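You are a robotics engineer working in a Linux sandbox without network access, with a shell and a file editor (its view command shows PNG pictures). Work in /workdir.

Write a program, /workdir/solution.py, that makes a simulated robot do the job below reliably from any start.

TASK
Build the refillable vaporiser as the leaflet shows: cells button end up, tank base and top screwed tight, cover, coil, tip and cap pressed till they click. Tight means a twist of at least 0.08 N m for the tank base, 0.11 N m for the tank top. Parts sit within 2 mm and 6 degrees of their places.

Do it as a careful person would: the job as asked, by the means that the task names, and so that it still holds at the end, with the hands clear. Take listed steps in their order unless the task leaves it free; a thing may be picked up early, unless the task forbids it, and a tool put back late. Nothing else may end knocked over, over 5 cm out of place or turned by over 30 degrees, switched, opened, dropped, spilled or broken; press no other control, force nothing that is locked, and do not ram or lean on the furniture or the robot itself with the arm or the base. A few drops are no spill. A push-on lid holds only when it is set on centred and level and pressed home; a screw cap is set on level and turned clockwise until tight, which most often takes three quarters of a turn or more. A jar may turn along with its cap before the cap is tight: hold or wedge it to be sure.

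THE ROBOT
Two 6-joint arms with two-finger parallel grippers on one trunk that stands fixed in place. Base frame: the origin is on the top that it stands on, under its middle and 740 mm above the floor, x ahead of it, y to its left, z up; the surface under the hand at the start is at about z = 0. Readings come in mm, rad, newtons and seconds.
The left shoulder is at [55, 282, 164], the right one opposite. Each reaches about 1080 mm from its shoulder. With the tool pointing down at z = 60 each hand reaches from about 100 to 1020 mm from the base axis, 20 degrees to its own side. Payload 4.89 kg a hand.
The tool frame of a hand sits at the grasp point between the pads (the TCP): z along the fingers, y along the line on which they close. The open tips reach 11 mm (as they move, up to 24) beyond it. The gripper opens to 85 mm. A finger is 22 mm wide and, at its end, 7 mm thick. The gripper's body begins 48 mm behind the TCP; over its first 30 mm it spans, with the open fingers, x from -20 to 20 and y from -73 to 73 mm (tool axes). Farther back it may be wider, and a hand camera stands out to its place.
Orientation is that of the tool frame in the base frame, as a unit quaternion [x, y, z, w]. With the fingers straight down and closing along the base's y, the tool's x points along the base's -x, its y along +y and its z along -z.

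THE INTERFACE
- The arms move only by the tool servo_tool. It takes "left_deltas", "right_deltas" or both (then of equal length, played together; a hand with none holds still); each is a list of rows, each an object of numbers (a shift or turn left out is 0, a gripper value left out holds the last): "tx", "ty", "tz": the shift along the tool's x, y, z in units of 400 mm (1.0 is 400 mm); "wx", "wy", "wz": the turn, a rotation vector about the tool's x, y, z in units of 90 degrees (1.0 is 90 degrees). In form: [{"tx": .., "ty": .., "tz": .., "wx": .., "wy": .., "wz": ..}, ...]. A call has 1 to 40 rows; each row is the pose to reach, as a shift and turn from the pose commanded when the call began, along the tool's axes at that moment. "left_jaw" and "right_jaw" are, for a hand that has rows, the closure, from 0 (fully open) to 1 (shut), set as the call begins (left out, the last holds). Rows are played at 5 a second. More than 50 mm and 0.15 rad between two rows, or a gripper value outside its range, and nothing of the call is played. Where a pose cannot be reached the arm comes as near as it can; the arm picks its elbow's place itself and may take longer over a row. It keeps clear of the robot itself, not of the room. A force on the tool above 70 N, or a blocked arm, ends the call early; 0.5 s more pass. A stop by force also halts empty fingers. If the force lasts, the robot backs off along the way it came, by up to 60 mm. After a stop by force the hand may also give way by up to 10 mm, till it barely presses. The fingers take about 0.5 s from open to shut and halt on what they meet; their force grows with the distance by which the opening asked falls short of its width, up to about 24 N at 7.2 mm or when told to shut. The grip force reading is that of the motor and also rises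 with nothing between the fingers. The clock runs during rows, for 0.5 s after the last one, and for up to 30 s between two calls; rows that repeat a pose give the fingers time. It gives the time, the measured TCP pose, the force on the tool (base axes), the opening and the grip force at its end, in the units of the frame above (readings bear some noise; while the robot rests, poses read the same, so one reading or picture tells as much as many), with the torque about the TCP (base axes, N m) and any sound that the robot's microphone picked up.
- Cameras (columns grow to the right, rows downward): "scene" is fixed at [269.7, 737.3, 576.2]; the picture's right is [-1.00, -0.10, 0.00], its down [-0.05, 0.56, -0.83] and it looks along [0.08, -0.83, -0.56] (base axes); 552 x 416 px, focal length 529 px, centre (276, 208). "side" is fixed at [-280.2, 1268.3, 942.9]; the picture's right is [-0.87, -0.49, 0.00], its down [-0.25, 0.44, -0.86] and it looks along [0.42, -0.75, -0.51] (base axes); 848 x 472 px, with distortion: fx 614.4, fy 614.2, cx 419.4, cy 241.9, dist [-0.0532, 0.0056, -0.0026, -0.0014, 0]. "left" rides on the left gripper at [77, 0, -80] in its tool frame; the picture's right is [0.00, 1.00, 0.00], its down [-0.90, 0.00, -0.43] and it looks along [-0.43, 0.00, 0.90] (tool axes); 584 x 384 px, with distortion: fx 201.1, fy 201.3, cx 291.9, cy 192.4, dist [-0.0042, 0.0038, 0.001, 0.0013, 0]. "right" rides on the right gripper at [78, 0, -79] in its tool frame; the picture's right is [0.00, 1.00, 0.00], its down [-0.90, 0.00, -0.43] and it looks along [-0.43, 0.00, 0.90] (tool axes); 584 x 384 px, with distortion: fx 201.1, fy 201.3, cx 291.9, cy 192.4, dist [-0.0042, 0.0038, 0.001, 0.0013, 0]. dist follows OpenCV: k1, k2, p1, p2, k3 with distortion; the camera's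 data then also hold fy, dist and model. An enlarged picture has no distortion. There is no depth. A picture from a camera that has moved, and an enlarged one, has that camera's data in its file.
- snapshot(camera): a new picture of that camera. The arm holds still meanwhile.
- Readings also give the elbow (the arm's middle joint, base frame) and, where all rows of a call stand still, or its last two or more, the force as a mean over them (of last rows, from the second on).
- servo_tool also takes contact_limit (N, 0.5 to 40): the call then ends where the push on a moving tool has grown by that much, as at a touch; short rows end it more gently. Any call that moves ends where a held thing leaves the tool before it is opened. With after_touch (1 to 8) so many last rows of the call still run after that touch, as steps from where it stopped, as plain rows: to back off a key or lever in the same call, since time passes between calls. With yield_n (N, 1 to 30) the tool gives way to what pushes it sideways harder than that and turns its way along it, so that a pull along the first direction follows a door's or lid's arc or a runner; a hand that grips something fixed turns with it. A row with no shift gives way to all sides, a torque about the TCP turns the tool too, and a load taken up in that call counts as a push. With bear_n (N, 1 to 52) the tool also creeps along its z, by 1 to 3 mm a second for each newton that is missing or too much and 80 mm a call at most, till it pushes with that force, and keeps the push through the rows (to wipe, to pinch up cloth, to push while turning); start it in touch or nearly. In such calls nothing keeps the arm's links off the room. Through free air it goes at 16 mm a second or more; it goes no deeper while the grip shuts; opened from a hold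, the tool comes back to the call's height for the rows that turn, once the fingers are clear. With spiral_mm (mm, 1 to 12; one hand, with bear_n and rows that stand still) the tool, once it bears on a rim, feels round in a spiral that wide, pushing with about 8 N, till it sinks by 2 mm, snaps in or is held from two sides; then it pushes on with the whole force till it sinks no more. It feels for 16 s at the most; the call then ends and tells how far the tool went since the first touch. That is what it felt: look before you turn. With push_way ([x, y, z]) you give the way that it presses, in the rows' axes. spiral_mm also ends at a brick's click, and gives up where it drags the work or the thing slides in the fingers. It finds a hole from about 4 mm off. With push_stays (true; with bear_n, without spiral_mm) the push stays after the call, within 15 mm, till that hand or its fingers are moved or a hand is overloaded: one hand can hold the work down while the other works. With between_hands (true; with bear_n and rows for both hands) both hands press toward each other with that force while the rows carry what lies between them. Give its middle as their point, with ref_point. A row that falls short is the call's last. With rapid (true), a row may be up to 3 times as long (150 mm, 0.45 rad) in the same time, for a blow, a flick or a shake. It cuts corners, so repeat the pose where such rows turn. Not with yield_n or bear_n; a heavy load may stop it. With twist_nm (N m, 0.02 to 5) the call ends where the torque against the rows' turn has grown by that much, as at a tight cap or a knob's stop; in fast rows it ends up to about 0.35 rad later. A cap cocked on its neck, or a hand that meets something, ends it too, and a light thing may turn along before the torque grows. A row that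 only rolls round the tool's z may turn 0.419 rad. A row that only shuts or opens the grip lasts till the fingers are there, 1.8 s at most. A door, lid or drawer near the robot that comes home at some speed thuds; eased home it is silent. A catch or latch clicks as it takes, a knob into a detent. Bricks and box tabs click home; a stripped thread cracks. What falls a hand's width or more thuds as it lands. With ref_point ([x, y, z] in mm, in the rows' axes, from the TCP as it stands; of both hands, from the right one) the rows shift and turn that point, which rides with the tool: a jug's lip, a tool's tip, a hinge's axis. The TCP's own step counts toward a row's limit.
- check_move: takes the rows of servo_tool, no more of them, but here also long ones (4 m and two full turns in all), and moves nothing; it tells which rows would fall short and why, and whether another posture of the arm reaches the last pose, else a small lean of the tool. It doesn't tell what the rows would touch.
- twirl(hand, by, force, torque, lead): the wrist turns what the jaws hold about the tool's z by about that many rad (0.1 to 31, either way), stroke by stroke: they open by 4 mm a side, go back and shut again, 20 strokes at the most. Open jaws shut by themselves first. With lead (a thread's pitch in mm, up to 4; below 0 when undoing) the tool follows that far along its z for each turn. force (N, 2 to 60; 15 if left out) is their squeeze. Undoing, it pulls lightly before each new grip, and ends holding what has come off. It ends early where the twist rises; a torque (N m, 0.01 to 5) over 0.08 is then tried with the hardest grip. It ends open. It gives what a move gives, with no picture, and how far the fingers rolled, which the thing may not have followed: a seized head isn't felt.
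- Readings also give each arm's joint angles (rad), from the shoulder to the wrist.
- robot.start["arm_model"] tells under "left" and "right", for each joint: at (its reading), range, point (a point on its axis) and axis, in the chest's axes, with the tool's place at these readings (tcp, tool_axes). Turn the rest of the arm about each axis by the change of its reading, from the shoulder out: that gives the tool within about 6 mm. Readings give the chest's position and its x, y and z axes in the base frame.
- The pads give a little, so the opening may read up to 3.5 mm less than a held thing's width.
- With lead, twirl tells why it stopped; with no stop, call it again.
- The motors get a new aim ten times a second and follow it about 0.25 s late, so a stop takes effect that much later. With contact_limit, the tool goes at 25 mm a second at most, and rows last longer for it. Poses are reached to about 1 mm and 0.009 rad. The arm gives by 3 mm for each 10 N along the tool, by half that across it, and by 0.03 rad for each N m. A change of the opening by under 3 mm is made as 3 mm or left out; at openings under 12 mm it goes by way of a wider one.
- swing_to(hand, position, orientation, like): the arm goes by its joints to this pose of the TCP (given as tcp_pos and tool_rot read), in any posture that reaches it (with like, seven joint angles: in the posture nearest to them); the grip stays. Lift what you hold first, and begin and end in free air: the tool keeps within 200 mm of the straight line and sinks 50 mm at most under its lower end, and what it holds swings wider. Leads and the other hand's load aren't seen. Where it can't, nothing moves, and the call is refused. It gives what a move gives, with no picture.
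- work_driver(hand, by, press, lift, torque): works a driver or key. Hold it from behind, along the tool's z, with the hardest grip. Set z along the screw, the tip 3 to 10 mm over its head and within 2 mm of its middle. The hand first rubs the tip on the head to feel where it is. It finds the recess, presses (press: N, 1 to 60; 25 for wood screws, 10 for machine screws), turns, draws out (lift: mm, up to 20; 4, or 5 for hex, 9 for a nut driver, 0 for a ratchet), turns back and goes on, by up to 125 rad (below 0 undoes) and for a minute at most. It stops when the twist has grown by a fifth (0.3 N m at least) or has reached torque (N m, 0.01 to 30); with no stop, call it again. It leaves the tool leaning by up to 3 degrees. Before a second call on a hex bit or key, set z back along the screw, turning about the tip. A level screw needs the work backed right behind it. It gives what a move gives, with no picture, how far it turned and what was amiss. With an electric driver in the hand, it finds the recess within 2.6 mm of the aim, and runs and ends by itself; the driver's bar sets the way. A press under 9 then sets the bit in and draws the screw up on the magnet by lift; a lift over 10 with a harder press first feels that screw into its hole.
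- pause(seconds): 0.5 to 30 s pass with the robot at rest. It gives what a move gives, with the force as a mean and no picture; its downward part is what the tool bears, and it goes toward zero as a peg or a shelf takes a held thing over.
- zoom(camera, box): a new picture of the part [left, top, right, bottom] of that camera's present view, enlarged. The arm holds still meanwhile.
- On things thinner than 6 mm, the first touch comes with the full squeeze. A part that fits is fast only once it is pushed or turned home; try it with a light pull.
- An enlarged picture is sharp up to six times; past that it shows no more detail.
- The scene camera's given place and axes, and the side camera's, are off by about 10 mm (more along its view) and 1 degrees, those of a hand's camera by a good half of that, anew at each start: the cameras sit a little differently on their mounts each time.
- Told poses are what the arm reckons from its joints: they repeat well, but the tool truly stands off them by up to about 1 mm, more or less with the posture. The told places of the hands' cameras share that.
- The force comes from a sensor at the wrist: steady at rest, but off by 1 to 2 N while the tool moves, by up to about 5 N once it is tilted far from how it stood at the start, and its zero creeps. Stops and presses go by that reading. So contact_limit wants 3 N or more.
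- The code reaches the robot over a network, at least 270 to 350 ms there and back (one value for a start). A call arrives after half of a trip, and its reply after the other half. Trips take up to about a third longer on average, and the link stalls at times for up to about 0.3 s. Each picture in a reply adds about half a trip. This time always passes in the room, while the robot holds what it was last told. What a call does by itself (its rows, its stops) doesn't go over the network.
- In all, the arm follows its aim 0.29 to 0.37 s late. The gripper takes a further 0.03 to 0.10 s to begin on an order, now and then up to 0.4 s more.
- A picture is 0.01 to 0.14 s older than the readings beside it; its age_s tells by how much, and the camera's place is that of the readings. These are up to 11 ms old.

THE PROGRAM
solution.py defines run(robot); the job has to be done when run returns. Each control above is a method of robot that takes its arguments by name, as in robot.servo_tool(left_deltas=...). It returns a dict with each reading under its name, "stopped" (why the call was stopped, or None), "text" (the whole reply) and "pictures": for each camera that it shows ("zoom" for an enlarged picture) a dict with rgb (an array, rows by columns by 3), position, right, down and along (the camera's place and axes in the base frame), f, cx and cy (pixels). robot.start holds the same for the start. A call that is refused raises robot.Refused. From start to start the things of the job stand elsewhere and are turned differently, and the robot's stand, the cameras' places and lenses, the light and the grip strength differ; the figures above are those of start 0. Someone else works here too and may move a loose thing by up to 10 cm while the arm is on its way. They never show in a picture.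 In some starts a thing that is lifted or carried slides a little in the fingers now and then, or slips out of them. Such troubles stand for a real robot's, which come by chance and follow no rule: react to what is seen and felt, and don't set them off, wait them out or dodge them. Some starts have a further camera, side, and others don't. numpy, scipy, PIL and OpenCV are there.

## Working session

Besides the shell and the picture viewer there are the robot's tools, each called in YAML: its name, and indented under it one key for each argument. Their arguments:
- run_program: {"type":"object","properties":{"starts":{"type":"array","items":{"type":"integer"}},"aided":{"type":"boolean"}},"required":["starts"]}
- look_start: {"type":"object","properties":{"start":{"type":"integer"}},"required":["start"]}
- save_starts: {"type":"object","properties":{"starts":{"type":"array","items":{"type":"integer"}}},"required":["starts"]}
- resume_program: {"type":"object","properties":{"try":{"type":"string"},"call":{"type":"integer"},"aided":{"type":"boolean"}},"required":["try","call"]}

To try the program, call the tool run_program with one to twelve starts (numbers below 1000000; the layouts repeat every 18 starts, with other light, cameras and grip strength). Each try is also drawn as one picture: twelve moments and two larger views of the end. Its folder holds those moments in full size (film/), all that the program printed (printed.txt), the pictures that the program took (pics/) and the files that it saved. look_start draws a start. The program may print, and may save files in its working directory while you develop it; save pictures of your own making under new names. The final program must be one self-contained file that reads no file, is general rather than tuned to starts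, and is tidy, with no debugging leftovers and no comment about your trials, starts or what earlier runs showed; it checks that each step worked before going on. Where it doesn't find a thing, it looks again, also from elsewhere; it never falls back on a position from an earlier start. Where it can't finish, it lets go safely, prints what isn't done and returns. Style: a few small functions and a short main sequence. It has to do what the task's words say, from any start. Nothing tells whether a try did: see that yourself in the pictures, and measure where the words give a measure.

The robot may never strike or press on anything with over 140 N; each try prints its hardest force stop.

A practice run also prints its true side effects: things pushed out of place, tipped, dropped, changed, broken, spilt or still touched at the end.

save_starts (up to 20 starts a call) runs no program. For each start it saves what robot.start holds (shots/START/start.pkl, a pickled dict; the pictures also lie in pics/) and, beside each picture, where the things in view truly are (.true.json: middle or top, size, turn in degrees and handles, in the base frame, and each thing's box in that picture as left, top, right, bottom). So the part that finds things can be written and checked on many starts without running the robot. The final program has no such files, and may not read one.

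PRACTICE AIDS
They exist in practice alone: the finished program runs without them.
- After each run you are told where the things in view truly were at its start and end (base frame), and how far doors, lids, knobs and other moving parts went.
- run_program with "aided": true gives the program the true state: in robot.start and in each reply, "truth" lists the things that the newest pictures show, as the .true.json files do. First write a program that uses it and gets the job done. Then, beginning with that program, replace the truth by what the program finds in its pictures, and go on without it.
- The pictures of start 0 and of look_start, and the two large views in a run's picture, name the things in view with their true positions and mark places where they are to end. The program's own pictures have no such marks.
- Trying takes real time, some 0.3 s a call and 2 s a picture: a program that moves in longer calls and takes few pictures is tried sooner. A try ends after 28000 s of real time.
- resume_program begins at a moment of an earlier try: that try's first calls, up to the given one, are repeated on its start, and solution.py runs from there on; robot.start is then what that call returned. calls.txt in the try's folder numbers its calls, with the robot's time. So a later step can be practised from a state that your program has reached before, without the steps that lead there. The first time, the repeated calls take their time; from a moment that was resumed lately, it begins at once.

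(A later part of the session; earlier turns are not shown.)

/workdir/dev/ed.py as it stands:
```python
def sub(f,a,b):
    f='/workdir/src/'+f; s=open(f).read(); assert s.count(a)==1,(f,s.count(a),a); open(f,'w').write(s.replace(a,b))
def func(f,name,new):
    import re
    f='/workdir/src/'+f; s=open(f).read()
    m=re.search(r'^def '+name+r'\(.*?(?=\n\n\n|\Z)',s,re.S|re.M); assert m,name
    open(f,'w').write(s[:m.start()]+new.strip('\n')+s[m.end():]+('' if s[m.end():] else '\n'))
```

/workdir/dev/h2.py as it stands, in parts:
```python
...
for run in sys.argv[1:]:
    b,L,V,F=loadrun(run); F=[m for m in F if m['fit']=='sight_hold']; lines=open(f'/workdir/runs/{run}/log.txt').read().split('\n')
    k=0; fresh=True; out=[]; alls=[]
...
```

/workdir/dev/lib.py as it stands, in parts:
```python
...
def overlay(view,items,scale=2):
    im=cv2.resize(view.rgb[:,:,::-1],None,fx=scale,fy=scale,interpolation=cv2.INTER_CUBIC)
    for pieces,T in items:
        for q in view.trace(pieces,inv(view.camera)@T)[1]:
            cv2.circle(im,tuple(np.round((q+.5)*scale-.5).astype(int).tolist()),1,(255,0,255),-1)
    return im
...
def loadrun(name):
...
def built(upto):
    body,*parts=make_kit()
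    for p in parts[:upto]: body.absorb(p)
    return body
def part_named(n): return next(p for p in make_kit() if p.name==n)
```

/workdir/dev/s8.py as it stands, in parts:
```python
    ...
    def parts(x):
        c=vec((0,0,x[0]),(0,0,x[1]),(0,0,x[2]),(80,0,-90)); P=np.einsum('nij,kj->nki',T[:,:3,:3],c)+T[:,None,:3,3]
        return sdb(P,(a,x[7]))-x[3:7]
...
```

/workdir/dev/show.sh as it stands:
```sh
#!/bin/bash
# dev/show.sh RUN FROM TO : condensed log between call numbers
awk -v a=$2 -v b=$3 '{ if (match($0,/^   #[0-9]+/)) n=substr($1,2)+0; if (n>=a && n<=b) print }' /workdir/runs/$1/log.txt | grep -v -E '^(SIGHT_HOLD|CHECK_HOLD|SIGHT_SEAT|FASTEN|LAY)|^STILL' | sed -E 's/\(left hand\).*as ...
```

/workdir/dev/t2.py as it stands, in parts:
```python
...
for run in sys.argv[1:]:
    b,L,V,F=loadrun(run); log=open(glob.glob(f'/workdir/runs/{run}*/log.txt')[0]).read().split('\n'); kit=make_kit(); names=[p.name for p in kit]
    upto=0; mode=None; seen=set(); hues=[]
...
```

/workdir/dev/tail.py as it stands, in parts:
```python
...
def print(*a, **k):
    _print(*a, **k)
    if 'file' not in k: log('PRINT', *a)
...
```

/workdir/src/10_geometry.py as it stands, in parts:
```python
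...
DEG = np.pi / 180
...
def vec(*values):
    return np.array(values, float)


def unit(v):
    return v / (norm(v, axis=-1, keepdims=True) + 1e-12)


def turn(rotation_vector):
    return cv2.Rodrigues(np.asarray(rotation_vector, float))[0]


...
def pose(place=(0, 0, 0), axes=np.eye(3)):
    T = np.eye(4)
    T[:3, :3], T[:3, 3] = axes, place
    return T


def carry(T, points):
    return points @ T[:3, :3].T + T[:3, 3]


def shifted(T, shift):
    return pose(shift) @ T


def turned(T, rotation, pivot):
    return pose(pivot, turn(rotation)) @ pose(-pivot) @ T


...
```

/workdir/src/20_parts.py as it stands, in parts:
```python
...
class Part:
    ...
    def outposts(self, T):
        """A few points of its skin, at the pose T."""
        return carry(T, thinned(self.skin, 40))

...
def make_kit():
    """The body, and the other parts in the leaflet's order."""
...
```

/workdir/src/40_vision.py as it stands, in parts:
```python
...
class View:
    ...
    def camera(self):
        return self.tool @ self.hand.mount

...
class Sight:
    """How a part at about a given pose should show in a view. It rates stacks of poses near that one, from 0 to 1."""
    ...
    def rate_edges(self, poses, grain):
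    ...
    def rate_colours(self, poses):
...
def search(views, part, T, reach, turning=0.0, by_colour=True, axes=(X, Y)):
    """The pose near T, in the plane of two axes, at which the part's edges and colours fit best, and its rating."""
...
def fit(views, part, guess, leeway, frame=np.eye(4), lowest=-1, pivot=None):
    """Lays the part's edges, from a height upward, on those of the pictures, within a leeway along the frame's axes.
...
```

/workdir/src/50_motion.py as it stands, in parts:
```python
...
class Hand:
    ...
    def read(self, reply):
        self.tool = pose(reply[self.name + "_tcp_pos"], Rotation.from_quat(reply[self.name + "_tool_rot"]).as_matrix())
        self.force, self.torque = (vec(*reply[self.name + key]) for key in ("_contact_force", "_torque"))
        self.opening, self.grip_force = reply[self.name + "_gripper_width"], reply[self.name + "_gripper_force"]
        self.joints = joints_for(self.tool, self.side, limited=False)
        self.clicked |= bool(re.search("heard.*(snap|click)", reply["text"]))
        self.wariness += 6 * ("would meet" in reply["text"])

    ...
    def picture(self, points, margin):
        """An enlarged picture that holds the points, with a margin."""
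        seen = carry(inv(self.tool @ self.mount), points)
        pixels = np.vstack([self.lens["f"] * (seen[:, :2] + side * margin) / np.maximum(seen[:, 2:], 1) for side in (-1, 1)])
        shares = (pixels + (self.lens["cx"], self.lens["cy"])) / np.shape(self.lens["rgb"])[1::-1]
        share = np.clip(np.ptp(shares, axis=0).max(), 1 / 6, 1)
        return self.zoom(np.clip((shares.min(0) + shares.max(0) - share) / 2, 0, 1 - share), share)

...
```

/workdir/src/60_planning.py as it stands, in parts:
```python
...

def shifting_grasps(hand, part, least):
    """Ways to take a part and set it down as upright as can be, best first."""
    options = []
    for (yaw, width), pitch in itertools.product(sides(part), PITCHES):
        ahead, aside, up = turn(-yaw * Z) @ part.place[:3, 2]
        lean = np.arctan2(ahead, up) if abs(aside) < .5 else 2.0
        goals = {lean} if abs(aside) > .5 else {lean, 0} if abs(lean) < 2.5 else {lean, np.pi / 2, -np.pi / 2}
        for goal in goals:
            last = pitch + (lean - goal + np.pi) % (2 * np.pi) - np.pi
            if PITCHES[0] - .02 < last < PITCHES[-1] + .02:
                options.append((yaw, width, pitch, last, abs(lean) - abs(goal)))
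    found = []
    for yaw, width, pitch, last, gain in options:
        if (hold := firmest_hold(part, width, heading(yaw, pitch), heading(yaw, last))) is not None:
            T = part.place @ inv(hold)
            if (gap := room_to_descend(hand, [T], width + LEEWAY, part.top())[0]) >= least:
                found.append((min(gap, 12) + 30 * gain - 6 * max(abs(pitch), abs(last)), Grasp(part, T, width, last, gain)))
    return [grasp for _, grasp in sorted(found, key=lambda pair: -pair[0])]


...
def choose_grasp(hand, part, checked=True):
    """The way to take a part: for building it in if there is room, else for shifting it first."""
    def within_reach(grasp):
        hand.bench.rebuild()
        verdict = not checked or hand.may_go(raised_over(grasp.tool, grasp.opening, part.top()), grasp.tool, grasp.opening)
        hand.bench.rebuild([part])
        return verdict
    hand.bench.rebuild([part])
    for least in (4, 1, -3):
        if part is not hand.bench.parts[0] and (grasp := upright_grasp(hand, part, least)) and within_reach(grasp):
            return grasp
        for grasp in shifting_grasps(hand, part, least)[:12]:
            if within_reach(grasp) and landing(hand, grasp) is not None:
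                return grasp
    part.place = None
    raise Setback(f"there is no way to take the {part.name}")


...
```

```bash
cd /workdir && cat > /tmp/e.py <<'EOF'
exec(open('/workdir/dev/ed.py').read())
sub('60_planning.py','''def shifting_grasps(hand, part, least):
    """Ways to take a part and set it down as upright as can be, best first."""''','''def shifting_grasps(hand, part, least, skew=0.0):
    """Ways to take a part and set it down as upright as can be, best first. Jaws that come askew turn it as they shut."""''')
sub('60_planning.py','goals = {lean} if abs(aside) > .5 else','goals = {lean} if abs(aside) > .5 or skew else')
sub('60_planning.py','''            T = part.place @ inv(hold)
''','''            T = turned(part.place @ inv(hold), skew * Z, carry(part.place, part.middle))
''')
sub('60_planning.py','''    for least in (4, 1, -3):
        if part is not''','''    for least, skew in ((4, 0), (1, 0), (-3, 0), (-3, .28), (-3, -.28)):
        if part is not''')
sub('60_planning.py','shifting_grasps(hand, part, least)[:12]','shifting_grasps(hand, part, least, skew)[:12]')
EOF
python3 /tmp/e.py; dev/show.sh 026_start9 395 560
```

```text
 #396 t853 l6 jaw=45 p 241.1 -232.8 113.1 F -0.1 -0.1 0.8 w 45.2 0.1 
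 identify coil 0.21 [ 211.2 -214. 6. ] yaw -30.0 z[0.866, -0.5, 0.0] (vs truth@397 [0.9 0.2 0. ] tilt 90 yaw 61.0)
 measure k[84, 85] coil 90:0.79 90:0.77 90:0.45 0:0.28 [ 210.4 -213.8 6. ] yaw -29.5 z[0.87, -0.492, 0.0] (vs truth@397 [0.1 0.6 0. ] tilt 90 yaw 61.0)
 grasp building=False pitch 35>-55 w 12.0 at [ 233.9 -227.1 25.2] yaw -209
TAKE
 #398 t857 l7 jaw=24 p 234 -226.9 51.5 F -0.2 -0.1 1.4 w 24.0 0.0 
 search still_there coil 0.27 off [ 0.3 -0.1 -0.5] n 399
 #400 t860 l6 contact=5 p 234 -226.9 25.5 F -0.5 0.9 2.6 w 24.0 0.1 
 search still_there coil 0.05 off [-2.3 2.3 5.4] n 401
PRINT Setback: the coil has moved
RECOVER
 #402 t862 l4 p 233.9 -226.5 65.1 F -0.6 0.3 0.9 w 24.0 0.1 
FIND_PARTS
 #403 t869 l29 jaw=85 p 300.9 352 249.8 F 0.1 -0.2 0.7 w 85.2 0.1 
 #408 t874 l8 jaw=85 p 371.7 235.2 250.1 F 0.2 0.5 -0.1 w 85.2 0.0 
 #413 t879 l5 jaw=85 p 276.8 123.4 250 F -0.2 0.1 0.6 w 85.2 0.1 
 #418 t885 l16 jaw=85 p 195.7 -4 250 F 0.2 0.6 0.5 Tz 0.06 w 85.2 0.0 
 #423 t890 l9 jaw=85 p 335.4 -199.6 249.7 F 0.5 0.2 0.1 w 85.2 0.4 
 #428 t901 l35 jaw=85 p 365.9 -186.7 249.5 F -0.3 -0.4 0.1 w 85.2 0.1 
 #433 t905 l5 jaw=85 p 337.6 -63.8 249.6 F 0.3 -0.5 -0.5 w 85.2 0.0 
 identify body 0.39 [ 25.2 -204.5 0. ] yaw 70.9 (vs truth@437 [0.2 0.5 0. ] tilt 0 yaw 71.0)
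 identify seal ring 0.60 [ 234.4 -130.1 14. ] yaw 0.0 (vs truth@437 [ 0.4 0.9 -0.2] tilt 0 yaw -90.0)
 identify dust cap 0.53 [ 137.5 -163.2 0. ] yaw 0.0 (vs truth@437 [0.5 0.8 0. ] tilt 0 yaw 20.0)
 identify coil 0.16 [ 210.8 -213.6 6. ] yaw -30.0 z[0.866, -0.5, 0.0] (vs truth@437 [0.5 0.7 0. ] tilt 90 yaw 61.0)
 identify drip tip 0.35 [ 198.1 -118.4 7.5] yaw 149.3 z[-0.86, 0.51, 0.0] (vs truth@437 [ 0.6 1.2 -0.5] tilt 90 yaw -32.0)
 identify tank top 0.45 [298.3 57.5 0. ] yaw 0.0 (vs truth@437 [0.3 0.5 0. ] tilt 0 yaw -154.0)
 identify tube 0.28 [122.2 99.6 0. ] yaw 0.0 (vs truth@437 [0.2 1.6 0. ] tilt 0 yaw 102.0)
INSPECT body
 #438 t937 l40 jaw=45 p 49.9 -127.4 234.9 F 0.2 -0.1 0.8 w 45.2 0.3 
 #440 t940 l6 jaw=45 p 15.8 -225.1 208.4 F 0.6 -0.1 0.8 w 45.2 0.2 
 identify body 0.47 [ 25. -205.1 0. ] yaw 71.1 (vs truth@441 [ 0. -0.1 0. ] tilt 0 yaw 71.0)
 measure k[86, 87] body 0:0.70 0:0.54 0:0.25 [ 25.4 -204.5 0. ] yaw 70.8 (vs truth@441 [0.4 0.5 0. ] tilt 0 yaw 71.0)
 #442 t946 l6 jaw=45 p 58.7 -103.7 234.9 F 0.2 -0.7 0.2 w 45.2 0.1 
 search sight_seat body 0.73 off [ 0. -0.4 0. ] n 443
 fit k[88] sight_seat body borne 0.68 moved [-0.34 -0.01 0. ] 0.3deg -> [ 25. -205. 0.] yaw 70.9 (vs truth@443 [0. 0. 0.] tilt 0 yaw 71.0)
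 fit k[89] sight_seat body borne 0.80 moved [-0.04 -0.08 0. ] 0.0deg -> [ 25. -205. 0.] yaw 70.9 (vs truth@443 [-0. -0. 0.] tilt 0 yaw 71.0)
 grasp building=False pitch 35>-55 w 12.0 at [ 234.1 -227.1 25.2] yaw -210
INSPECT coil
 #444 t958 l40 jaw=45 p 151.6 -181.8 139.4 F 0.2 0 0.4 w 45.2 0.0 
 #445 t959 l2 jaw=45 p 151.5 -181.7 139.4 F 0.4 0 0.5 w 45.2 0.1 
 #447 t962 l9 jaw=45 p 241.3 -232.4 112.3 F 0.4 0.3 -0.1 w 45.2 0.1 
 identify coil 0.23 [ 210.6 -214.1 6. ] yaw -28.6 z[0.878, -0.479, 0.0] (vs truth@448 [0.5 0.4 0. ] tilt 90 yaw 61.0)
 measure k[90, 91] coil 90:0.80 90:0.47 90:0.80 0:0.32 [ 210.6 -213.9 6. ] yaw -29.4 z[0.872, -0.49, 0.0] (vs truth@448 [0.4 0.5 0. ] tilt 90 yaw 61.0)
 grasp building=False pitch 35>-55 w 12.0 at [ 234.1 -227.1 25.2] yaw -209
TAKE
 #449 t966 l7 jaw=24 p 234.8 -227 51.3 F -0.2 0.2 2 w 24.0 0.0 
 search still_there coil 0.27 off [ 0.3 -0.2 -0.6] n 450
 #451 t969 l6 contact=5 p 234.7 -227 25.7 F -0.2 0.3 1.8 Tz 0.06 w 24.0 0.2 
 search still_there coil 0.05 off [-2.3 2.3 5.6] n 452
PRINT Setback: the coil has moved
RECOVER
 #453 t971 l4 p 234.8 -226.9 65.9 F 0.2 0.1 0.8 w 24.0 0.0 
FIND_PARTS
 #454 t979 l31 jaw=85 p 359.7 370.5 250.7 F 0.1 -0.2 0.3 w 84.8 0.1 
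 #459 t984 l8 jaw=85 p 406.2 231.2 250.8 F 0.4 0.7 0.5 w 84.8 0.0 
 #464 t988 l6 jaw=85 p 285.2 152.9 249.8 F 0.5 0 1.3 w 84.8 0.0 
 #469 t995 l15 jaw=85 p 194.8 10.2 249.7 F 0.6 0.6 0.5 Tz 0.05 w 84.8 0.0 
 #474 t1000 l10 jaw=85 p 382.6 -179.7 250.1 F 0.1 0.2 1 w 84.8 0.2 
 #479 t1010 l29 jaw=85 p 414.4 -188.4 250.8 F 0.2 0.2 0.5 w 84.8 0.0 
 #484 t1014 l6 jaw=85 p 309.5 -70.2 250.1 F 0.6 -0.7 0.1 w 84.8 0.2 
 identify body 0.33 [ 24.3 -204. 0. ] yaw 68.7 (vs truth@488 [-0.7 1. 0. ] tilt 0 yaw 71.0)
 identify seal ring 0.60 [ 233.9 -130.3 14. ] yaw 0.0 (vs truth@488 [-0.1 0.7 -0.2] tilt 0 yaw -90.0)
 identify dust cap 0.63 [ 137.2 -163.3 0. ] yaw 0.0 (vs truth@488 [0.2 0.7 0. ] tilt 0 yaw 20.0)
 identify coil 0.18 [ 210.6 -212.6 6. ] yaw -33.4 z[0.834, -0.551, 0.0] (vs truth@488 [-0.1 1. 0. ] tilt 90 yaw 61.0)
 identify drip tip 0.37 [ 197.4 -118.7 7.5] yaw 147.9 z[-0.847, 0.531, 0.0] (vs truth@488 [ 0.1 1.2 -0.5] tilt 90 yaw -32.0)
 identify tank top 0.41 [298.2 57.3 0. ] yaw 0.0 (vs truth@488 [0.2 0.3 0. ] tilt 0 yaw -154.0)
 identify tube 0.25 [122. 99. 0.] yaw 0.0 (vs truth@488 [-0. 1. 0.] tilt 0 yaw 102.0)
INSPECT body
 #489 t1045 l39 jaw=45 p 52.1 -128.8 234.9 F 0.6 0.5 0.7 w 44.8 0.0 
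 #491 t1047 l6 jaw=45 p 14.7 -224.4 208.7 F 0.5 0.6 0.4 w 44.8 0.0 
 identify body 0.46 [ 24.6 -205.2 0. ] yaw 70.9 (vs truth@492 [-0.4 -0.2 0. ] tilt 0 yaw 71.0)
 measure k[92, 93] body 0:0.68 0:0.59 0:0.22 0:0.13 [ 25. -204.8 0. ] yaw 70.7 (vs truth@492 [0. 0.2 0. ] tilt 0 yaw 71.0)
 #493 t1054 l6 jaw=45 p 59.1 -104.1 234.6 F 0.8 -0.1 0.2 w 44.8 0.1 
 search sight_seat body 0.73 off [ 0. -0.4 0. ] n 494
 fit k[94] sight_seat body borne 0.70 moved [ 0.11 -0.12 0. ] 0.1deg -> [ 25.2 -205.3 0. ] yaw 70.9 (vs truth@494 [ 0.2 -0.3 0. ] tilt 0 yaw 71.0)
 fit k[95] sight_seat body borne 0.81 moved [-0.03 -0.07 0. ] 0.0deg -> [ 25.1 -205.4 0. ] yaw 70.9 (vs truth@494 [ 0.1 -0.4 0. ] tilt 0 yaw 71.0)
 grasp building=False pitch 35>-55 w 12.0 at [ 233.1 -227.4 25.2] yaw -213
INSPECT coil
 #495 t1065 l40 jaw=45 p 151.9 -176.3 141.7 F 0.4 0.1 0.5 w 44.8 0.1 
 #496 t1067 l2 jaw=45 p 154 -177.2 138.9 F 0.1 -0.1 0.1 w 44.8 0.1 
 #498 t1070 l6 jaw=45 p 240.1 -233.6 112.6 F 0.3 0.1 0.4 w 44.8 0.1 
 identify coil 0.21 [ 211.2 -214.1 6. ] yaw -29.3 z[0.872, -0.49, 0.0] (vs truth@499 [1. 0.3 0. ] tilt 90 yaw 61.0)
 measure k[96, 97] coil 90:0.80 90:0.80 90:0.64 0:0.34 [ 210.6 -213.7 6. ] yaw -29.2 z[0.873, -0.488, 0.0] (vs truth@499 [0.3 0.7 0. ] tilt 90 yaw 61.0)
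 grasp building=False pitch 35>-55 w 12.0 at [ 234.1 -226.9 25.2] yaw -209
TAKE
 #500 t1074 l7 jaw=24 p 234.6 -227 50.9 F 0 0.2 2.1 w 24.0 0.1 
 search still_there coil 0.27 off [ 0.2 -0.3 -0.6] n 501
 #502 t1076 l6 contact=5 p 233.9 -226.4 25.7 F 0 -0.1 2.3 w 24.0 0.1 
 search still_there coil 0.05 off [-4.3 2.3 8.6] n 503
PRINT Setback: the coil has moved
RECOVER
 #504 t1079 l4 p 234 -226.5 65.8 F -0.2 0.2 1.6 w 24.0 0.1 
FIND_PARTS
 #505 t1086 l31 jaw=85 p 351.5 391.8 250.1 F 0.5 -0.5 0.6 Tz 0.05 w 85.2 0.1 
 #510 t1091 l8 jaw=85 p 368.5 231.9 250.1 F 0.5 0.6 0.1 w 85.2 0.1 
 #515 t1096 l5 jaw=85 p 228.8 184.8 250.3 F 0.2 0 0.7 w 85.2 0.1 
 #520 t1102 l16 jaw=85 p 195.9 22.6 250.2 F 0.4 0.6 1.1 Tz 0.05 w 85.2 0.0 
 #525 t1108 l9 jaw=85 p 342.8 -210.6 250.3 F 0.1 0.5 0.3 w 85.2 0.0 
 #530 t1117 l31 jaw=85 p 404.3 -235.8 249.7 F 0.7 0 0.5 w 85.2 0.0 
 #535 t1122 l7 jaw=85 p 322.6 -43.7 250 F 0.4 -0.6 -0.6 w 85.2 0.1 
 identify body 0.39 [ 25.7 -205.3 0. ] yaw 70.5 (vs truth@539 [ 0.7 -0.3 0. ] tilt 0 yaw 71.0)
 identify seal ring 0.58 [ 234.1 -130. 14. ] yaw 0.0 (vs truth@539 [ 0.1 1. -0.2] tilt 0 yaw -90.0)
 identify dust cap 0.51 [ 137. -163.1 0. ] yaw 0.0 (vs truth@539 [-0. 0.9 0. ] tilt 0 yaw 20.0)
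 identify coil 0.17 [ 210.8 -213.2 6. ] yaw -30.0 z[0.866, -0.5, 0.0] (vs truth@539 [0.5 1. 0. ] tilt 90 yaw 61.0)
 identify drip tip 0.37 [ 197.8 -118.5 7.5] yaw 148.6 z[-0.854, 0.521, 0.0] (vs truth@539 [ 0.4 1.2 -0.5] tilt 90 yaw -32.0)
 identify tank top 0.40 [298.3 58. 0. ] yaw 0.0 (vs truth@539 [0.3 1. 0. ] tilt 0 yaw -154.0)
 identify tube 0.25 [122.2 98.2 0. ] yaw 0.0 (vs truth@539 [0.2 0.2 0. ] tilt 0 yaw 102.0)
INSPECT body
 #540 t1150 l40 jaw=45 p 50.9 -128.6 234.8 F 0.6 0.1 0.1 w 45.2 0.1 
 #541 t1151 l1 jaw=45 p 50.9 -128.6 234.9 F 0.3 0.3 0.2 w 45.2 0.0 
 #543 t1154 l6 jaw=45 p 16.3 -226.2 208.8 F 0.4 0.2 0.5 w 45.2 0.1 
 identify body 0.45 [ 25.2 -205.6 0. ] yaw 70.8 (vs truth@544 [ 0.2 -0.6 0. ] tilt 0 yaw 71.0)
 measure k[98, 99] body 0:0.70 0:0.59 0:0.24 0:0.17 [ 25.1 -205. 0. ] yaw 70.8 (vs truth@544 [ 0.1 -0. 0. ] tilt 0 yaw 71.0)
 #545 t1160 l6 jaw=45 p 58.4 -103.7 235.8 F 0.4 -0.4 0.3 w 45.2 0.0 
 search sight_seat body 0.73 off [0. 0. 0.] n 546
 fit k[100] sight_seat body borne 0.73 moved [-0.01 -0.21 0. ] 0.8deg -> [ 25.1 -205.2 0. ] yaw 70.9 (vs truth@546 [ 0.1 -0.2 0. ] tilt 0 yaw 71.0)
 fit k[101] sight_seat body borne 0.82 moved [-0.09 -0.14 0. ] 0.0deg -> [ 25. -205.4 0. ] yaw 70.9 (vs truth@546 [ 0. -0.4 0. ] tilt 0 yaw 71.0)
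 grasp building=False pitch 35>-55 w 12.0 at [ 234.1 -226.7 25.2] yaw -210
INSPECT coil
 #547 t1172 l40 jaw=45 p 151.5 -180.7 139.5 F 0.2 0.1 0.6 w 45.2 0.1 
 #548 t1173 l2 jaw=45 p 152.5 -181.4 138.6 F 0.2 0.1 0.5 w 45.2 0.1 
 #550 t1177 l9 jaw=45 p 241.4 -232.6 112.5 F 0.2 0 0.1 w 45.2 0.0 
 identify coil 0.22 [ 210.6 -214.1 6. ] yaw -28.6 z[0.878, -0.479, 0.0] (vs truth@551 [0.5 0.4 0. ] tilt 90 yaw 61.0)
 measure k[102, 103] coil 90:0.79 90:0.79 90:0.70 0:0.30 [ 210.7 -213.7 6. ] yaw -29.3 z[0.872, -0.49, 0.0] (vs truth@551 [0.4 0.7 0. ] tilt 90 yaw 61.0)
 grasp building=False pitch 35>-55 w 12.0 at [ 234.2 -226.9 25.2] yaw -209
TAKE
 #552 t1181 l7 jaw=24 p 234.1 -226.7 51.5 F 0.3 0.3 1.7 w 24.4 0.0 
 search still_there coil 0.27 off [ 0.2 -0.3 -0.5] n 553
 #554 t1184 l6 contact=5 p 234.2 -226.7 25.4 F -0.6 -0.1 2.7 w 24.4 0.1 
 search still_there coil 0.05 off [-2.2 2. 5.1] n 555
PRINT Setback: the coil has moved
RECOVER
 #556 t1186 l4 p 234.1 -226.6 65 F -0.3 0 1.5 w 24.4 0.1 
FIND_PARTS
 #557 t1192 l27 jaw=85 p 333.1 358.8 250.1 F 0.1 0.1 0.5 w 84.8 0.1 
```

```bash
cd /workdir && cat > /tmp/v.py <<'EOF'
exec(open('/workdir/dev/lib.py').read())
b,L,V,F=loadrun('026_start9')
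coil=part_named('coil'); T=pose((210.4,-213.8,6),turn(-29.5*DEG*Z)@turn(np.pi/2*Y))
ims=[]
for n in (399,401):
    v=V[n]; im=overlay(v,[(coil.pieces,T)],1); ims.append(np.vstack([cv2.resize(v.rgb[:,:,::-1],im.shape[1::-1]),im]))
    s=Sight(v,coil,T); print(s.rate_edges(T[None],1),s.rate_colours(T[None]))
cv2.imwrite('/tmp/v.png',np.hstack(ims))
EOF
python3 /tmp/v.py
```

```text
[0.42] [0.44]
[0.54] [0.22]
```

View /tmp/v.png

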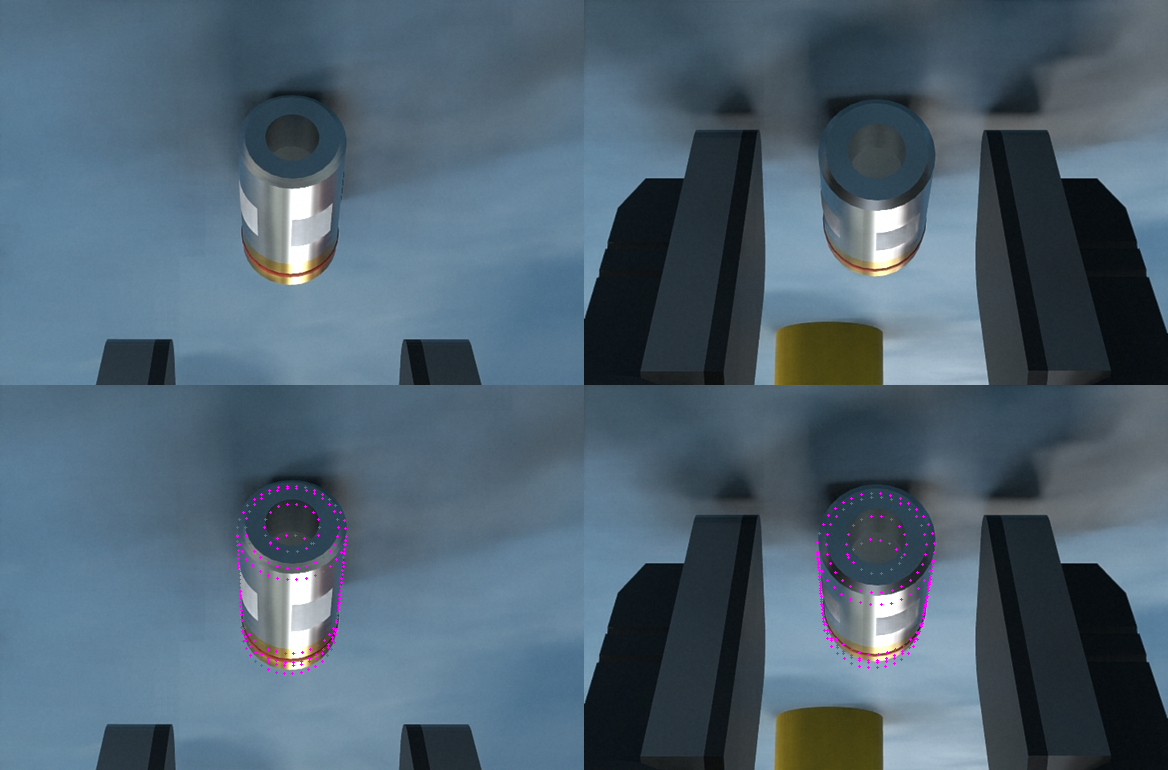

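```bash
cd /workdir && cat > dev/t5.py <<'EOF'
exec(open('/workdir/dev/lib.py').read())
rng=np.random.default_rng(0); res={}
for run in sys.argv[1:]:
    b,L,V,F=loadrun(run); P={}; nb=0; names=[p.name for p in make_kit()]
    for line in open(glob.glob(f'/workdir/runs/{run}*')[0]+'/log.txt'):
        if m:=re.match(r'SIGHT_SEAT body (.*) cpu',line): nb=names.index(m.group(1))-1
        m=re.match(r'  measure k\[.*?\] ([a-z ]+?) [\d:. ]*\[([^\]]*)\] yaw (\S+) z\[(.*?)\]',line) or re.match(r'  fit k\[\d+\] sight_seat (body) .*-> \[([^\]]*)\] yaw (\S+) z\[(.*?)\]',line)
        if m:
            z=unit(vec(*eval(m.group(4)))); yaw=float(m.group(3))*DEG; name=m.group(1)
            if abs(z[2])>.99: x=vec(np.cos(yaw),np.sin(yaw),0)
            elif name=='cover': x=vec(np.cos(yaw),np.sin(yaw),0)
            else: x=unit(np.cross(np.cross(Z,z),z))
            P[name]=pose(vec(*map(float,m.group(2).split())),np.c_[x,np.cross(z,x),z])
        if m:=re.match(r'  search still_there ([a-z ]+?) ([\d.]+) off \[(.*)\] n (\d+)',line):
            name=m.group(1); part=built(nb) if name=='body' else part_named(name); v=V[int(m.group(4))]; T=P[name]
            old=float(m.group(2))>(.35 if name=='body' else .05) and norm(vec(*map(float,m.group(3).split())))<3
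            def test(T):
                S,borne=fit([v],part,T,vec(2,2,0,0,0,0),v.camera); return borne,norm((S-T)[:3,3])
            a=rng.uniform(0,6.28); t=test(T); f=test(shifted(T,rng.uniform(5,12)*vec(np.cos(a),np.sin(a),0)))
            res.setdefault(name,[]).append((old,*t,*f))
            if not old: print(run,name,m.group(4),'old no; new %.2f %.1f'%t)
for name,r in res.items():
    r=vec(*r); ok=r[r[:,0]>0]; print(name,len(ok),'true borne',np.percentile(ok[:,1],[0,10,50]),'off',ok[:,2].max().round(1),'shifted borne',np.percentile(r[r[:,4]<2.5,3],[50,90,100]) if (r[:,4]<2.5).any() else None)
EOF
python3 dev/t5.py 026_start9 026_start4 026_start5 026_start6 026_start3 025_start0 025_start1 025_start11 2>&1 | tail -50
```

```text
026_start9 cover 220 old no; new 0.10 0.5
026_start9 coil 401 old no; new 0.49 0.4
026_start9 coil 452 old no; new 0.48 0.4
026_start9 coil 503 old no; new 0.62 0.7
026_start9 coil 555 old no; new 0.49 0.5
025_start0 cover 126 old no; new 0.10 0.1
025_start1 coil 258 old no; new 0.08 0.2
025_start11 cover 127 old no; new 0.05 0.5
025_start11 tank base 242 old no; new 0.62 0.7
025_start11 tank base 292 old no; new 0.62 0.9
025_start11 tank base 342 old no; new 0.62 0.8
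first cell 16 true borne [0.7  0.72 0.85] off 0.8 shifted borne [0.16 0.23 0.31]
body 76 true borne [0.2  0.36 0.54] off 1.3 shifted borne [0.24 0.3  0.36]
second cell 22 true borne [0.4  0.76 0.86] off 1.1 shifted borne [0.18 0.33 0.47]
cover 22 true borne [0.34 0.38 0.57] off 1.2 shifted borne [0.17 0.23 0.28]
tank base 23 true borne [0.36 0.43 0.7 ] off 1.0 shifted borne [0.2  0.27 0.31]
air ring 16 true borne [0.27 0.33 0.47] off 0.8 shifted borne [0.17 0.2  0.24]
coil 40 true borne [0.39 0.45 0.78] off 0.9 shifted borne [0.17 0.28 0.35]
seal ring 34 true borne [0.29 0.33 0.45] off 0.6 shifted borne [0.13 0.18 0.29]
tube 14 true borne [0.5  0.55 0.66] off 0.8 shifted borne [0.16 0.22 0.25]
tank top 12 true borne [0.33 0.39 0.64] off 0.7 shifted borne [0.18 0.26 0.27]
drip tip 20 true borne [0.69 0.72 0.8 ] off 1.0 shifted borne [0.16 0.2  0.27]
dust cap 10 true borne [0.56 0.65 0.84] off 1.1 shifted borne [0.16 0.19 0.21]
```

```bash
cd /workdir && cat > /tmp/e.py <<'EOF'
exec(open('/workdir/dev/ed.py').read())
func('70_looking.py','still_there','''
def still_there(hand, part):
    """Whether a new picture shows a part where it was measured: by its edges alone, or by a search round about."""
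    view = hand.picture(part.outposts(part.place), 12)
    is_body = part is hand.bench.parts[0]
    T, borne = fit([view], part, part.place, vec(2, 2, 0, 0, 0, 0), view.camera)
    if borne < .42:
        T, rating = search([view], part, part.place, 8, by_colour=not is_body, axes=view.camera[:3, :2].T)
        if rating < (.35 if is_body else .05):
            return False
    return norm((T - part.place)[:3, 3]) < 3
''')
EOF
python3 /tmp/e.py; dev/show.sh 026_start9 660 900 | grep -v "jaw=85\|identify"
```

```text
 #660 t1412 l7 p 203.9 43.6 54.4 F 0.6 0 0.4 w 28.4 3.3 
 fit k[128] sight_hold seal ring borne 0.24 moved [ 0.26 -0.04 -0.19] 2.2deg -> [200.5 40.4 29.5] yaw 157.5 z[-0.032, -0.027, 0.999] (vs truth@661 [0.4 0.3 0.3] tilt 3 ya
 fit k[129] sight_hold seal ring borne 0.32 moved [-0.19 -0.01 -0.38] 0.6deg -> [199.5 39.3 27.4] yaw 157.4 z[0.068, 0.072, 0.995] (vs truth@661 [-0.4 -0.6 -1.8] tilt 3 y
 slide 3.7
 #662 t1415 l6 contact=4 p 203.6 43.8 34.5 F 0.2 -0.2 0.4 w 28.4 3.4 
 #663 t1418 l14 contact=3 p 203.4 43.7 25.6 F 0.3 0.2 0.8 w 28.4 3.8 stopped in row 11 changed by as much as was asked
 #664 t1420 l2 jaw=40.8 p 203.4 43.7 25.6 F 0.4 0 0.5 w 41.2 0.0 
 #665 t1422 l4 p 203.7 43.4 45.7 F 0 0 0.2 w 41.2 0.0 
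 #666 t1426 l16 jaw=45 p -37.3 -219.1 252.6 F 0.6 0.5 0 w 45.2 0.1 
 search sight_seat body 0.71 off [0.3 0.3 0. ] n 667
 fit k[130] sight_seat body borne 0.69 moved [-0.21 -0.08 0. ] 0.2deg -> [ 24.8 -205.8 0. ] yaw 70.9 (vs truth@667 [-0.2 0.2 0. ] tilt 0 yaw 71.0)
 fit k[131] sight_seat body borne 0.92 moved [-0. 0.01 0. ] 0.0deg -> [ 24.8 -205.8 0. ] yaw 70.9 (vs truth@667 [-0.2 0.2 0. ] tilt 0 yaw 71.0)
 grasp building=True pitch 6>0 w 28.8 at [200.7 41.1 25.1] yaw -128
INSPECT seal ring
 #668 t1431 l10 jaw=45 p 152.4 -25 136.1 F 0.2 -0.5 0.4 w 45.2 0.1 
 #670 t1434 l6 jaw=45 p 213.6 56.6 109.9 F -0.1 -0.5 0 w 45.2 0.2 
 measure k[132, 133] seal ring 0:0.50 0:0.25 [200.4 40.6 0. ] yaw 0.0 (vs truth@671 [ 0.4 0.6 -0.2] tilt 0 yaw 69.0)
 grasp building=True pitch -0>0 w 28.8 at [200.4 40.6 23.8] yaw -135
TAKE
 #672 t1437 l5 jaw=40.8 p 200.4 40.2 44.4 F 0.6 0.3 0.5 w 41.2 0.2 
 search still_there seal ring 0.45 off [-0.1 -0.1 0.1] n 673
 #674 t1439 l5 contact=5 p 200.4 40.2 23.6 F 0.4 -0.2 0.8 w 41.2 0.0 
 search still_there seal ring 0.48 off [-0.1 -0.1 0.1] n 675
 fit k[134] sight_hold seal ring borne 0.43 moved [-0.01 0.16 -0.49] 1.0deg -> [200.5 40.5 0.5] yaw -0.0 z[-0.012, -0.012, 1.0] (vs truth@676 [0.5 0.4 0.3] tilt 0 yaw 69.
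 fit k[135] sight_hold seal ring borne 0.43 moved [0.02 0.12 0.43] 1.2deg -> [200.5 40.5 0.6] yaw -0.0 z[-0.015, -0.015, 1.0] (vs truth@676 [0.5 0.5 0.4] tilt 0 yaw 69.0)
 #677 t1442 l2 jaw=27.3 p 200.4 40.2 23.8 F 0.3 -0.3 1.3 w 27.6 0.8 
 #678 t1444 l2 jaw=40.8 p 200.4 40.2 23.7 F 0 0.4 0.7 w 40.4 0.0 
PRINT Setback: the fingers missed the seal ring
RECOVER
 #679 t1445 l4 p 200.3 40.3 63.4 F -0.2 0.1 0.4 w 40.4 0.1 
FIND_PARTS
INSPECT body
 #715 t1518 l38 jaw=45 p 52.1 -130.1 252.4 F 0 0.3 -0.1 w 45.2 0.1 
 #717 t1521 l6 jaw=45 p 16.2 -226.1 226.1 F 0.4 0.1 0.6 w 45.2 0.1 
 measure k[136, 137] body 0:0.71 0:0.56 0:0.24 0:0.37 [ 25.2 -205.5 0. ] yaw 70.5 (vs truth@718 [0.2 0.5 0. ] tilt 0 yaw 71.0)
 #719 t1529 l6 jaw=45 p 59.5 -104.8 252.5 F -0.3 -0.4 0.5 w 45.2 0.0 
 search sight_seat body 0.74 off [0. 0. 0.] n 720
 fit k[138] sight_seat body borne 0.70 moved [ 0.09 -0.14 0. ] 0.2deg -> [ 25.3 -205.7 0. ] yaw 70.7 (vs truth@720 [0.3 0.3 0. ] tilt 0 yaw 71.0)
 fit k[139] sight_seat body borne 0.79 moved [-0.09 -0.09 0. ] 0.0deg -> [ 25.2 -205.8 0. ] yaw 70.7 (vs truth@720 [0.2 0.2 0. ] tilt 0 yaw 71.0)
 grasp building=True pitch -0>0 w 28.8 at [199.9 40.8 23.8] yaw 60
INSPECT seal ring
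 #721 t1533 l10 jaw=45 p 238.5 111.2 134.7 F -0.5 -0.4 0.4 w 45.2 0.1 
 #723 t1536 l6 jaw=45 p 186.6 21.9 108.5 F 0.2 0 0.4 w 45.2 0.1 
 measure k[140, 141] seal ring 0:0.59 0:0.21 [200.3 40.2 0. ] yaw 0.0 (vs truth@724 [ 0.3 0.2 -0.2] tilt 0 yaw 69.0)
 grasp building=True pitch -0>0 w 28.8 at [200.3 40.2 23.8] yaw 60
TAKE
 #725 t1539 l5 jaw=40.8 p 200.3 39.9 43.9 F 0 -0.4 0.5 w 41.2 0.0 
 search still_there seal ring 0.55 off [-0.1 -0.6 -0.3] n 726
 #727 t1542 l5 contact=5 p 200.5 39.8 24.1 F 0 0.5 0.3 w 41.2 0.0 
 search still_there seal ring 0.51 off [-0.2 -0.3 -0.2] n 728
 fit k[142] sight_hold seal ring borne 0.49 moved [-0.01 -0.06 0.4 ] 0.4deg -> [200.3 40.2 -0.4] yaw -0.0 z[0.004, 0.006, 1.0] (vs truth@729 [ 0.3 0.2 -0.6] tilt 0 yaw 69
 fit k[143] sight_hold seal ring borne 0.47 moved [ 0.15 -0.06 0.03] 2.1deg -> [200.3 40.2 -0.5] yaw -0.0 z[-0.0, -0.0, 1.0] (vs truth@729 [ 0.3 0.2 -0.7] tilt 0 yaw 69.0
 #730 t1544 l2 jaw=27.3 p 200.5 39.8 24.2 F 0 0 0.5 w 27.6 1.1 
 #731 t1546 l3 p 199.7 40.3 43.9 F -0.1 -0.2 -0.2 w 27.2 0.0 
PRINT Setback: the seal ring has slipped out
RECOVER
 #732 t1548 l2 jaw=40.8 p 199.7 40.3 43.8 F 0.2 -0.3 -0.2 w 41.2 0.0 
 #733 t1549 l4 p 199.6 40.6 84.3 F 0 -0.3 -0.1 w 41.2 0.1 
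FIND_PARTS
INSPECT body
 #769 t1621 l39 jaw=45 p 50.4 -129.2 251.4 F 0.5 -0.1 0.5 w 45.2 0.1 
 #771 t1624 l6 jaw=45 p 15.8 -225.9 226.2 F 0.3 0.3 0.4 w 45.2 0.0 
 measure k[144, 145] body 0:0.70 0:0.55 0:0.24 0:0.24 [ 25.3 -205.1 0. ] yaw 70.7 (vs truth@772 [0.3 0.9 0. ] tilt 0 yaw 71.0)
 #773 t1630 l6 jaw=45 p 58.9 -104.2 251.6 F 0.4 -0.6 0 w 45.2 0.1 
 search sight_seat body 0.72 off [ 0. -0.4 0. ] n 774
 fit k[146] sight_seat body borne 0.65 moved [-0.09 -0.08 0. ] 0.5deg -> [ 25.2 -205.6 0. ] yaw 70.5 (vs truth@774 [0.2 0.4 0. ] tilt 0 yaw 71.0)
 fit k[147] sight_seat body borne 0.79 moved [-0.13 0. 0. ] 0.0deg -> [ 25.1 -205.6 0. ] yaw 70.5 (vs truth@774 [0.1 0.4 0. ] tilt 0 yaw 71.0)
 grasp building=True pitch -0>0 w 28.8 at [200.1 41.3 23.8] yaw 60
INSPECT seal ring
 #775 t1635 l10 jaw=45 p 238.2 111.8 135.5 F 0 -0.3 0.8 w 45.2 0.1 
 #777 t1638 l6 jaw=45 p 187.2 22.4 108.5 F 0 0.1 0.7 w 45.2 0.1 
 measure k[148, 149] seal ring 0:0.60 0:0.26 [200.4 40.6 0. ] yaw 0.0 (vs truth@778 [ 0.4 0.6 -0.2] tilt 0 yaw 70.0)
 grasp building=True pitch -0>0 w 28.8 at [200.4 40.6 23.8] yaw 60
TAKE
 #779 t1640 l4 jaw=40.8 p 199.8 41.5 43.6 F 0.1 -0.8 0.9 w 41.2 0.1 
 search still_there seal ring 0.56 off [-0.2 -0.3 -0.2] n 780
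 #781 t1643 l5 contact=5 p 200.2 40.7 23.9 F 0 -0.4 0.9 w 41.2 0.0 
 search still_there seal ring 0.52 off [-0.2 -0.7 -0.4] n 782
 fit k[150] sight_hold seal ring borne 0.40 moved [-0.02 0.02 -0.68] 0.3deg -> [200.4 40.6 0.7] yaw -0.0 z[0.003, 0.005, 1.0] (vs truth@783 [0.4 0.6 0.5] tilt 0 yaw 70.0)
 fit k[151] sight_hold seal ring borne 0.48 moved [ 0.13 -0.01 -0.32] 1.7deg -> [200.4 40.7 -1.2] yaw -0.0 z[-0.004, -0.006, 1.0] (vs truth@783 [ 0.4 0.7 -1.4] tilt 0 yaw
 #784 t1646 l2 jaw=27.3 p 200.2 40.7 24.1 F 0.6 -0.4 1.4 w 27.6 0.8 
 #785 t1648 l2 jaw=40.8 p 200.2 40.7 24 F 0.2 -0.3 0.9 w 40.4 0.0 
PRINT Setback: the fingers missed the seal ring
RECOVER
 #786 t1650 l4 p 200.2 41.3 63.9 F 0.2 -0.1 0.4 w 40.4 0.1 
FIND_PARTS
INSPECT body
 #822 t1716 l38 jaw=45 p 50.7 -129.7 251.7 F 0.5 -0.4 0.6 w 45.2 0.1 
 #824 t1719 l6 jaw=45 p 15.8 -226.1 225.7 F 0.3 0.5 0.7 w 45.2 0.1 
 measure k[152, 153] body 0:0.70 0:0.53 0:0.24 0:0.35 [ 25. -205.3 0. ] yaw 70.4 (vs truth@825 [0. 0.7 0. ] tilt 0 yaw 71.0)
 #826 t1726 l6 jaw=45 p 59 -105.2 252 F 0.2 -0.2 0.5 w 45.2 0.1 
 search sight_seat body 0.72 off [0. 0. 0.] n 827
 fit k[154] sight_seat body borne 0.69 moved [ 0.06 -0.07 0. ] 0.1deg -> [ 25.1 -205.4 0. ] yaw 70.7 (vs truth@827 [0.1 0.6 0. ] tilt 0 yaw 71.0)
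 fit k[155] sight_seat body borne 0.78 moved [-0.12 -0.11 0. ] 0.0deg -> [ 25. -205.5 0. ] yaw 70.7 (vs truth@827 [-0. 0.5 0. ] tilt 0 yaw 71.0)
 grasp building=True pitch -0>0 w 28.8 at [200.1 40.9 23.8] yaw 60
INSPECT seal ring
 #828 t1730 l10 jaw=45 p 238.2 111.8 134.6 F 0.2 -0.2 1 w 45.2 0.0 
 #830 t1733 l6 jaw=45 p 187.4 22 108.8 F 0.4 -0.6 0.9 w 45.2 0.1 
 measure k[156, 157] seal ring 0:0.52 0:0.20 [200. 40.9 0. ] yaw 0.0 (vs truth@831 [ 0. 0.9 -0.2] tilt 0 yaw 70.0)
 grasp building=True pitch -0>0 w 28.8 at [200. 40.9 23.8] yaw 60
TAKE
 #832 t1736 l4 jaw=40.8 p 199.5 40.3 44 F -0.2 -0.2 0.9 w 41.2 0.1 
 search still_there seal ring 0.57 off [-0.2 -0.7 -0.4] n 833
 #834 t1738 l5 contact=5 p 200.6 41 24 F 0 -0.4 1.2 w 41.2 0.1 
 search still_there seal ring 0.51 off [ 0.1 -0.5 -0.2] n 835
 fit k[158] sight_hold seal ring borne 0.51 moved [-0. -0.15 0.54] 0.3deg -> [200.2 40.8 -0.5] yaw -0.0 z[0.003, 0.005, 1.0] (vs truth@836 [ 0.2 0.8 -0.7] tilt 0 yaw 70.0
 fit k[159] sight_hold seal ring borne 0.38 moved [ 0.14 -0.13 0.14] 1.3deg -> [200.6 41.7 -2.6] yaw -0.2 z[-0.063, -0.11, 0.992] (vs truth@836 [ 0.5 1.5 -2.8] tilt 0 yaw
 #837 t1741 l2 jaw=27.3 p 200.5 41 24 F 0.2 -0.4 1.2 w 28.0 1.3 
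 #838 t1743 l3 p 199.9 41.3 43.8 F -0.2 -0.4 0.3 w 27.2 0.0 
PRINT Setback: the seal ring has slipped out
RECOVER
 #839 t1745 l2 jaw=40.8 p 200 41.2 43.7 F 0.1 -0.5 0.5 w 41.2 0.2 
 #840 t1746 l4 p 200.2 41.1 83.8 F 0.1 -0.3 0.4 w 41.2 0.0 
FIND_PARTS
INSPECT body
 #876 t1812 l40 jaw=45 p 52.2 -130.1 251.6 F 0.2 -0.6 0.8 w 45.2 0.1 
 #878 t1815 l6 jaw=45 p 16.1 -225.9 226 F 0 -0.1 0.3 w 45.2 0.1 
 measure k[160, 161] body 0:0.71 0:0.54 0:0.24 0:0.35 [ 25.4 -205.3 0. ] yaw 70.6 (vs truth@879 [0.4 0.7 0. ] tilt 0 yaw 71.0)
 #880 t1821 l6 jaw=45 p 58.7 -104.4 251.9 F -0.1 -0.7 0.7 w 45.2 0.1 
 search sight_seat body 0.72 off [ 0.5 -0.4 0. ] n 881
 fit k[162] sight_seat body borne 0.68 moved [-0.47 0.1 0. ] 0.5deg -> [ 25.5 -205.6 0. ] yaw 70.7 (vs truth@881 [0.5 0.4 0. ] tilt 0 yaw 71.0)
 fit k[163] sight_seat body borne 0.77 moved [-0.17 -0.11 0. ] 0.0deg -> [ 25.3 -205.7 0. ] yaw 70.7 (vs truth@881 [0.3 0.3 0. ] tilt 0 yaw 71.0)
 grasp building=True pitch -0>0 w 28.8 at [199.6 41.2 23.8] yaw 60
INSPECT seal ring
 #882 t1825 l10 jaw=45 p 238.2 112.2 134.9 F -0.4 -0.5 1.2 w 45.2 0.1 
 #884 t1828 l6 jaw=45 p 186.8 22.5 108.9 F -0.1 -0.4 1.1 w 45.2 0.0 
 measure k[164, 165] seal ring 0:0.55 0:0.27 [199.8 41. 0. ] yaw 0.0 (vs truth@885 [ 0.8 -0. -0.2] tilt 0 yaw 70.0)
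 grasp building=True pitch -0>0 w 28.8 at [199.8 41. 23.8] yaw 60
TAKE
 #886 t1831 l5 jaw=40.8 p 199.4 41.4 43.6 F 0 -0.1 0.9 w 41.2 0.1 
 search still_there seal ring 0.55 off [-0. -0.4 -0.2] n 887
 #888 t1834 l5 contact=5 p 199.9 40.9 24.2 F -0.2 -0.7 0.8 w 41.2 0.1 
 search still_there seal ring 0.54 off [ 0. -0.3 -0.1] n 889
 fit k[166] sight_hold seal ring borne 0.47 moved [-0.02 -0.11 0.23] 0.4deg -> [199.9 40.9 -0.2] yaw -0.0 z[0.004, 0.007, 1.0] (vs truth@890 [ 0.9 -0.1 -0.4] tilt 0 yaw 7
 fit k[167] sight_hold seal ring borne 0.45 moved [ 0.14 -0.11 -0.13] 2.1deg -> [199.9 41. -0.4] yaw 0.0 z[-0.0, -0.001, 1.0] (vs truth@890 [ 0.9 -0. -0.6] tilt 0 yaw 70.
 #891 t1837 l2 jaw=27.3 p 199.9 40.9 24.4 F -0.1 -0.5 1 w 27.6 0.9 
 #892 t1838 l3 p 199.5 41.4 43.4 F 0.2 -0.3 0.5 w 27.2 0.0 
PRINT Setback: the seal ring has slipped out
RECOVER
 #893 t1840 l2 jaw=40.8 p 199.5 41.5 43.2 F 0 -0.1 0.8 w 41.2 0.1 
 #894 t1842 l4 p 199.9 41 83.1 F 0 -0.1 0.3 w 41.2 0.1 
FIND_PARTS
```

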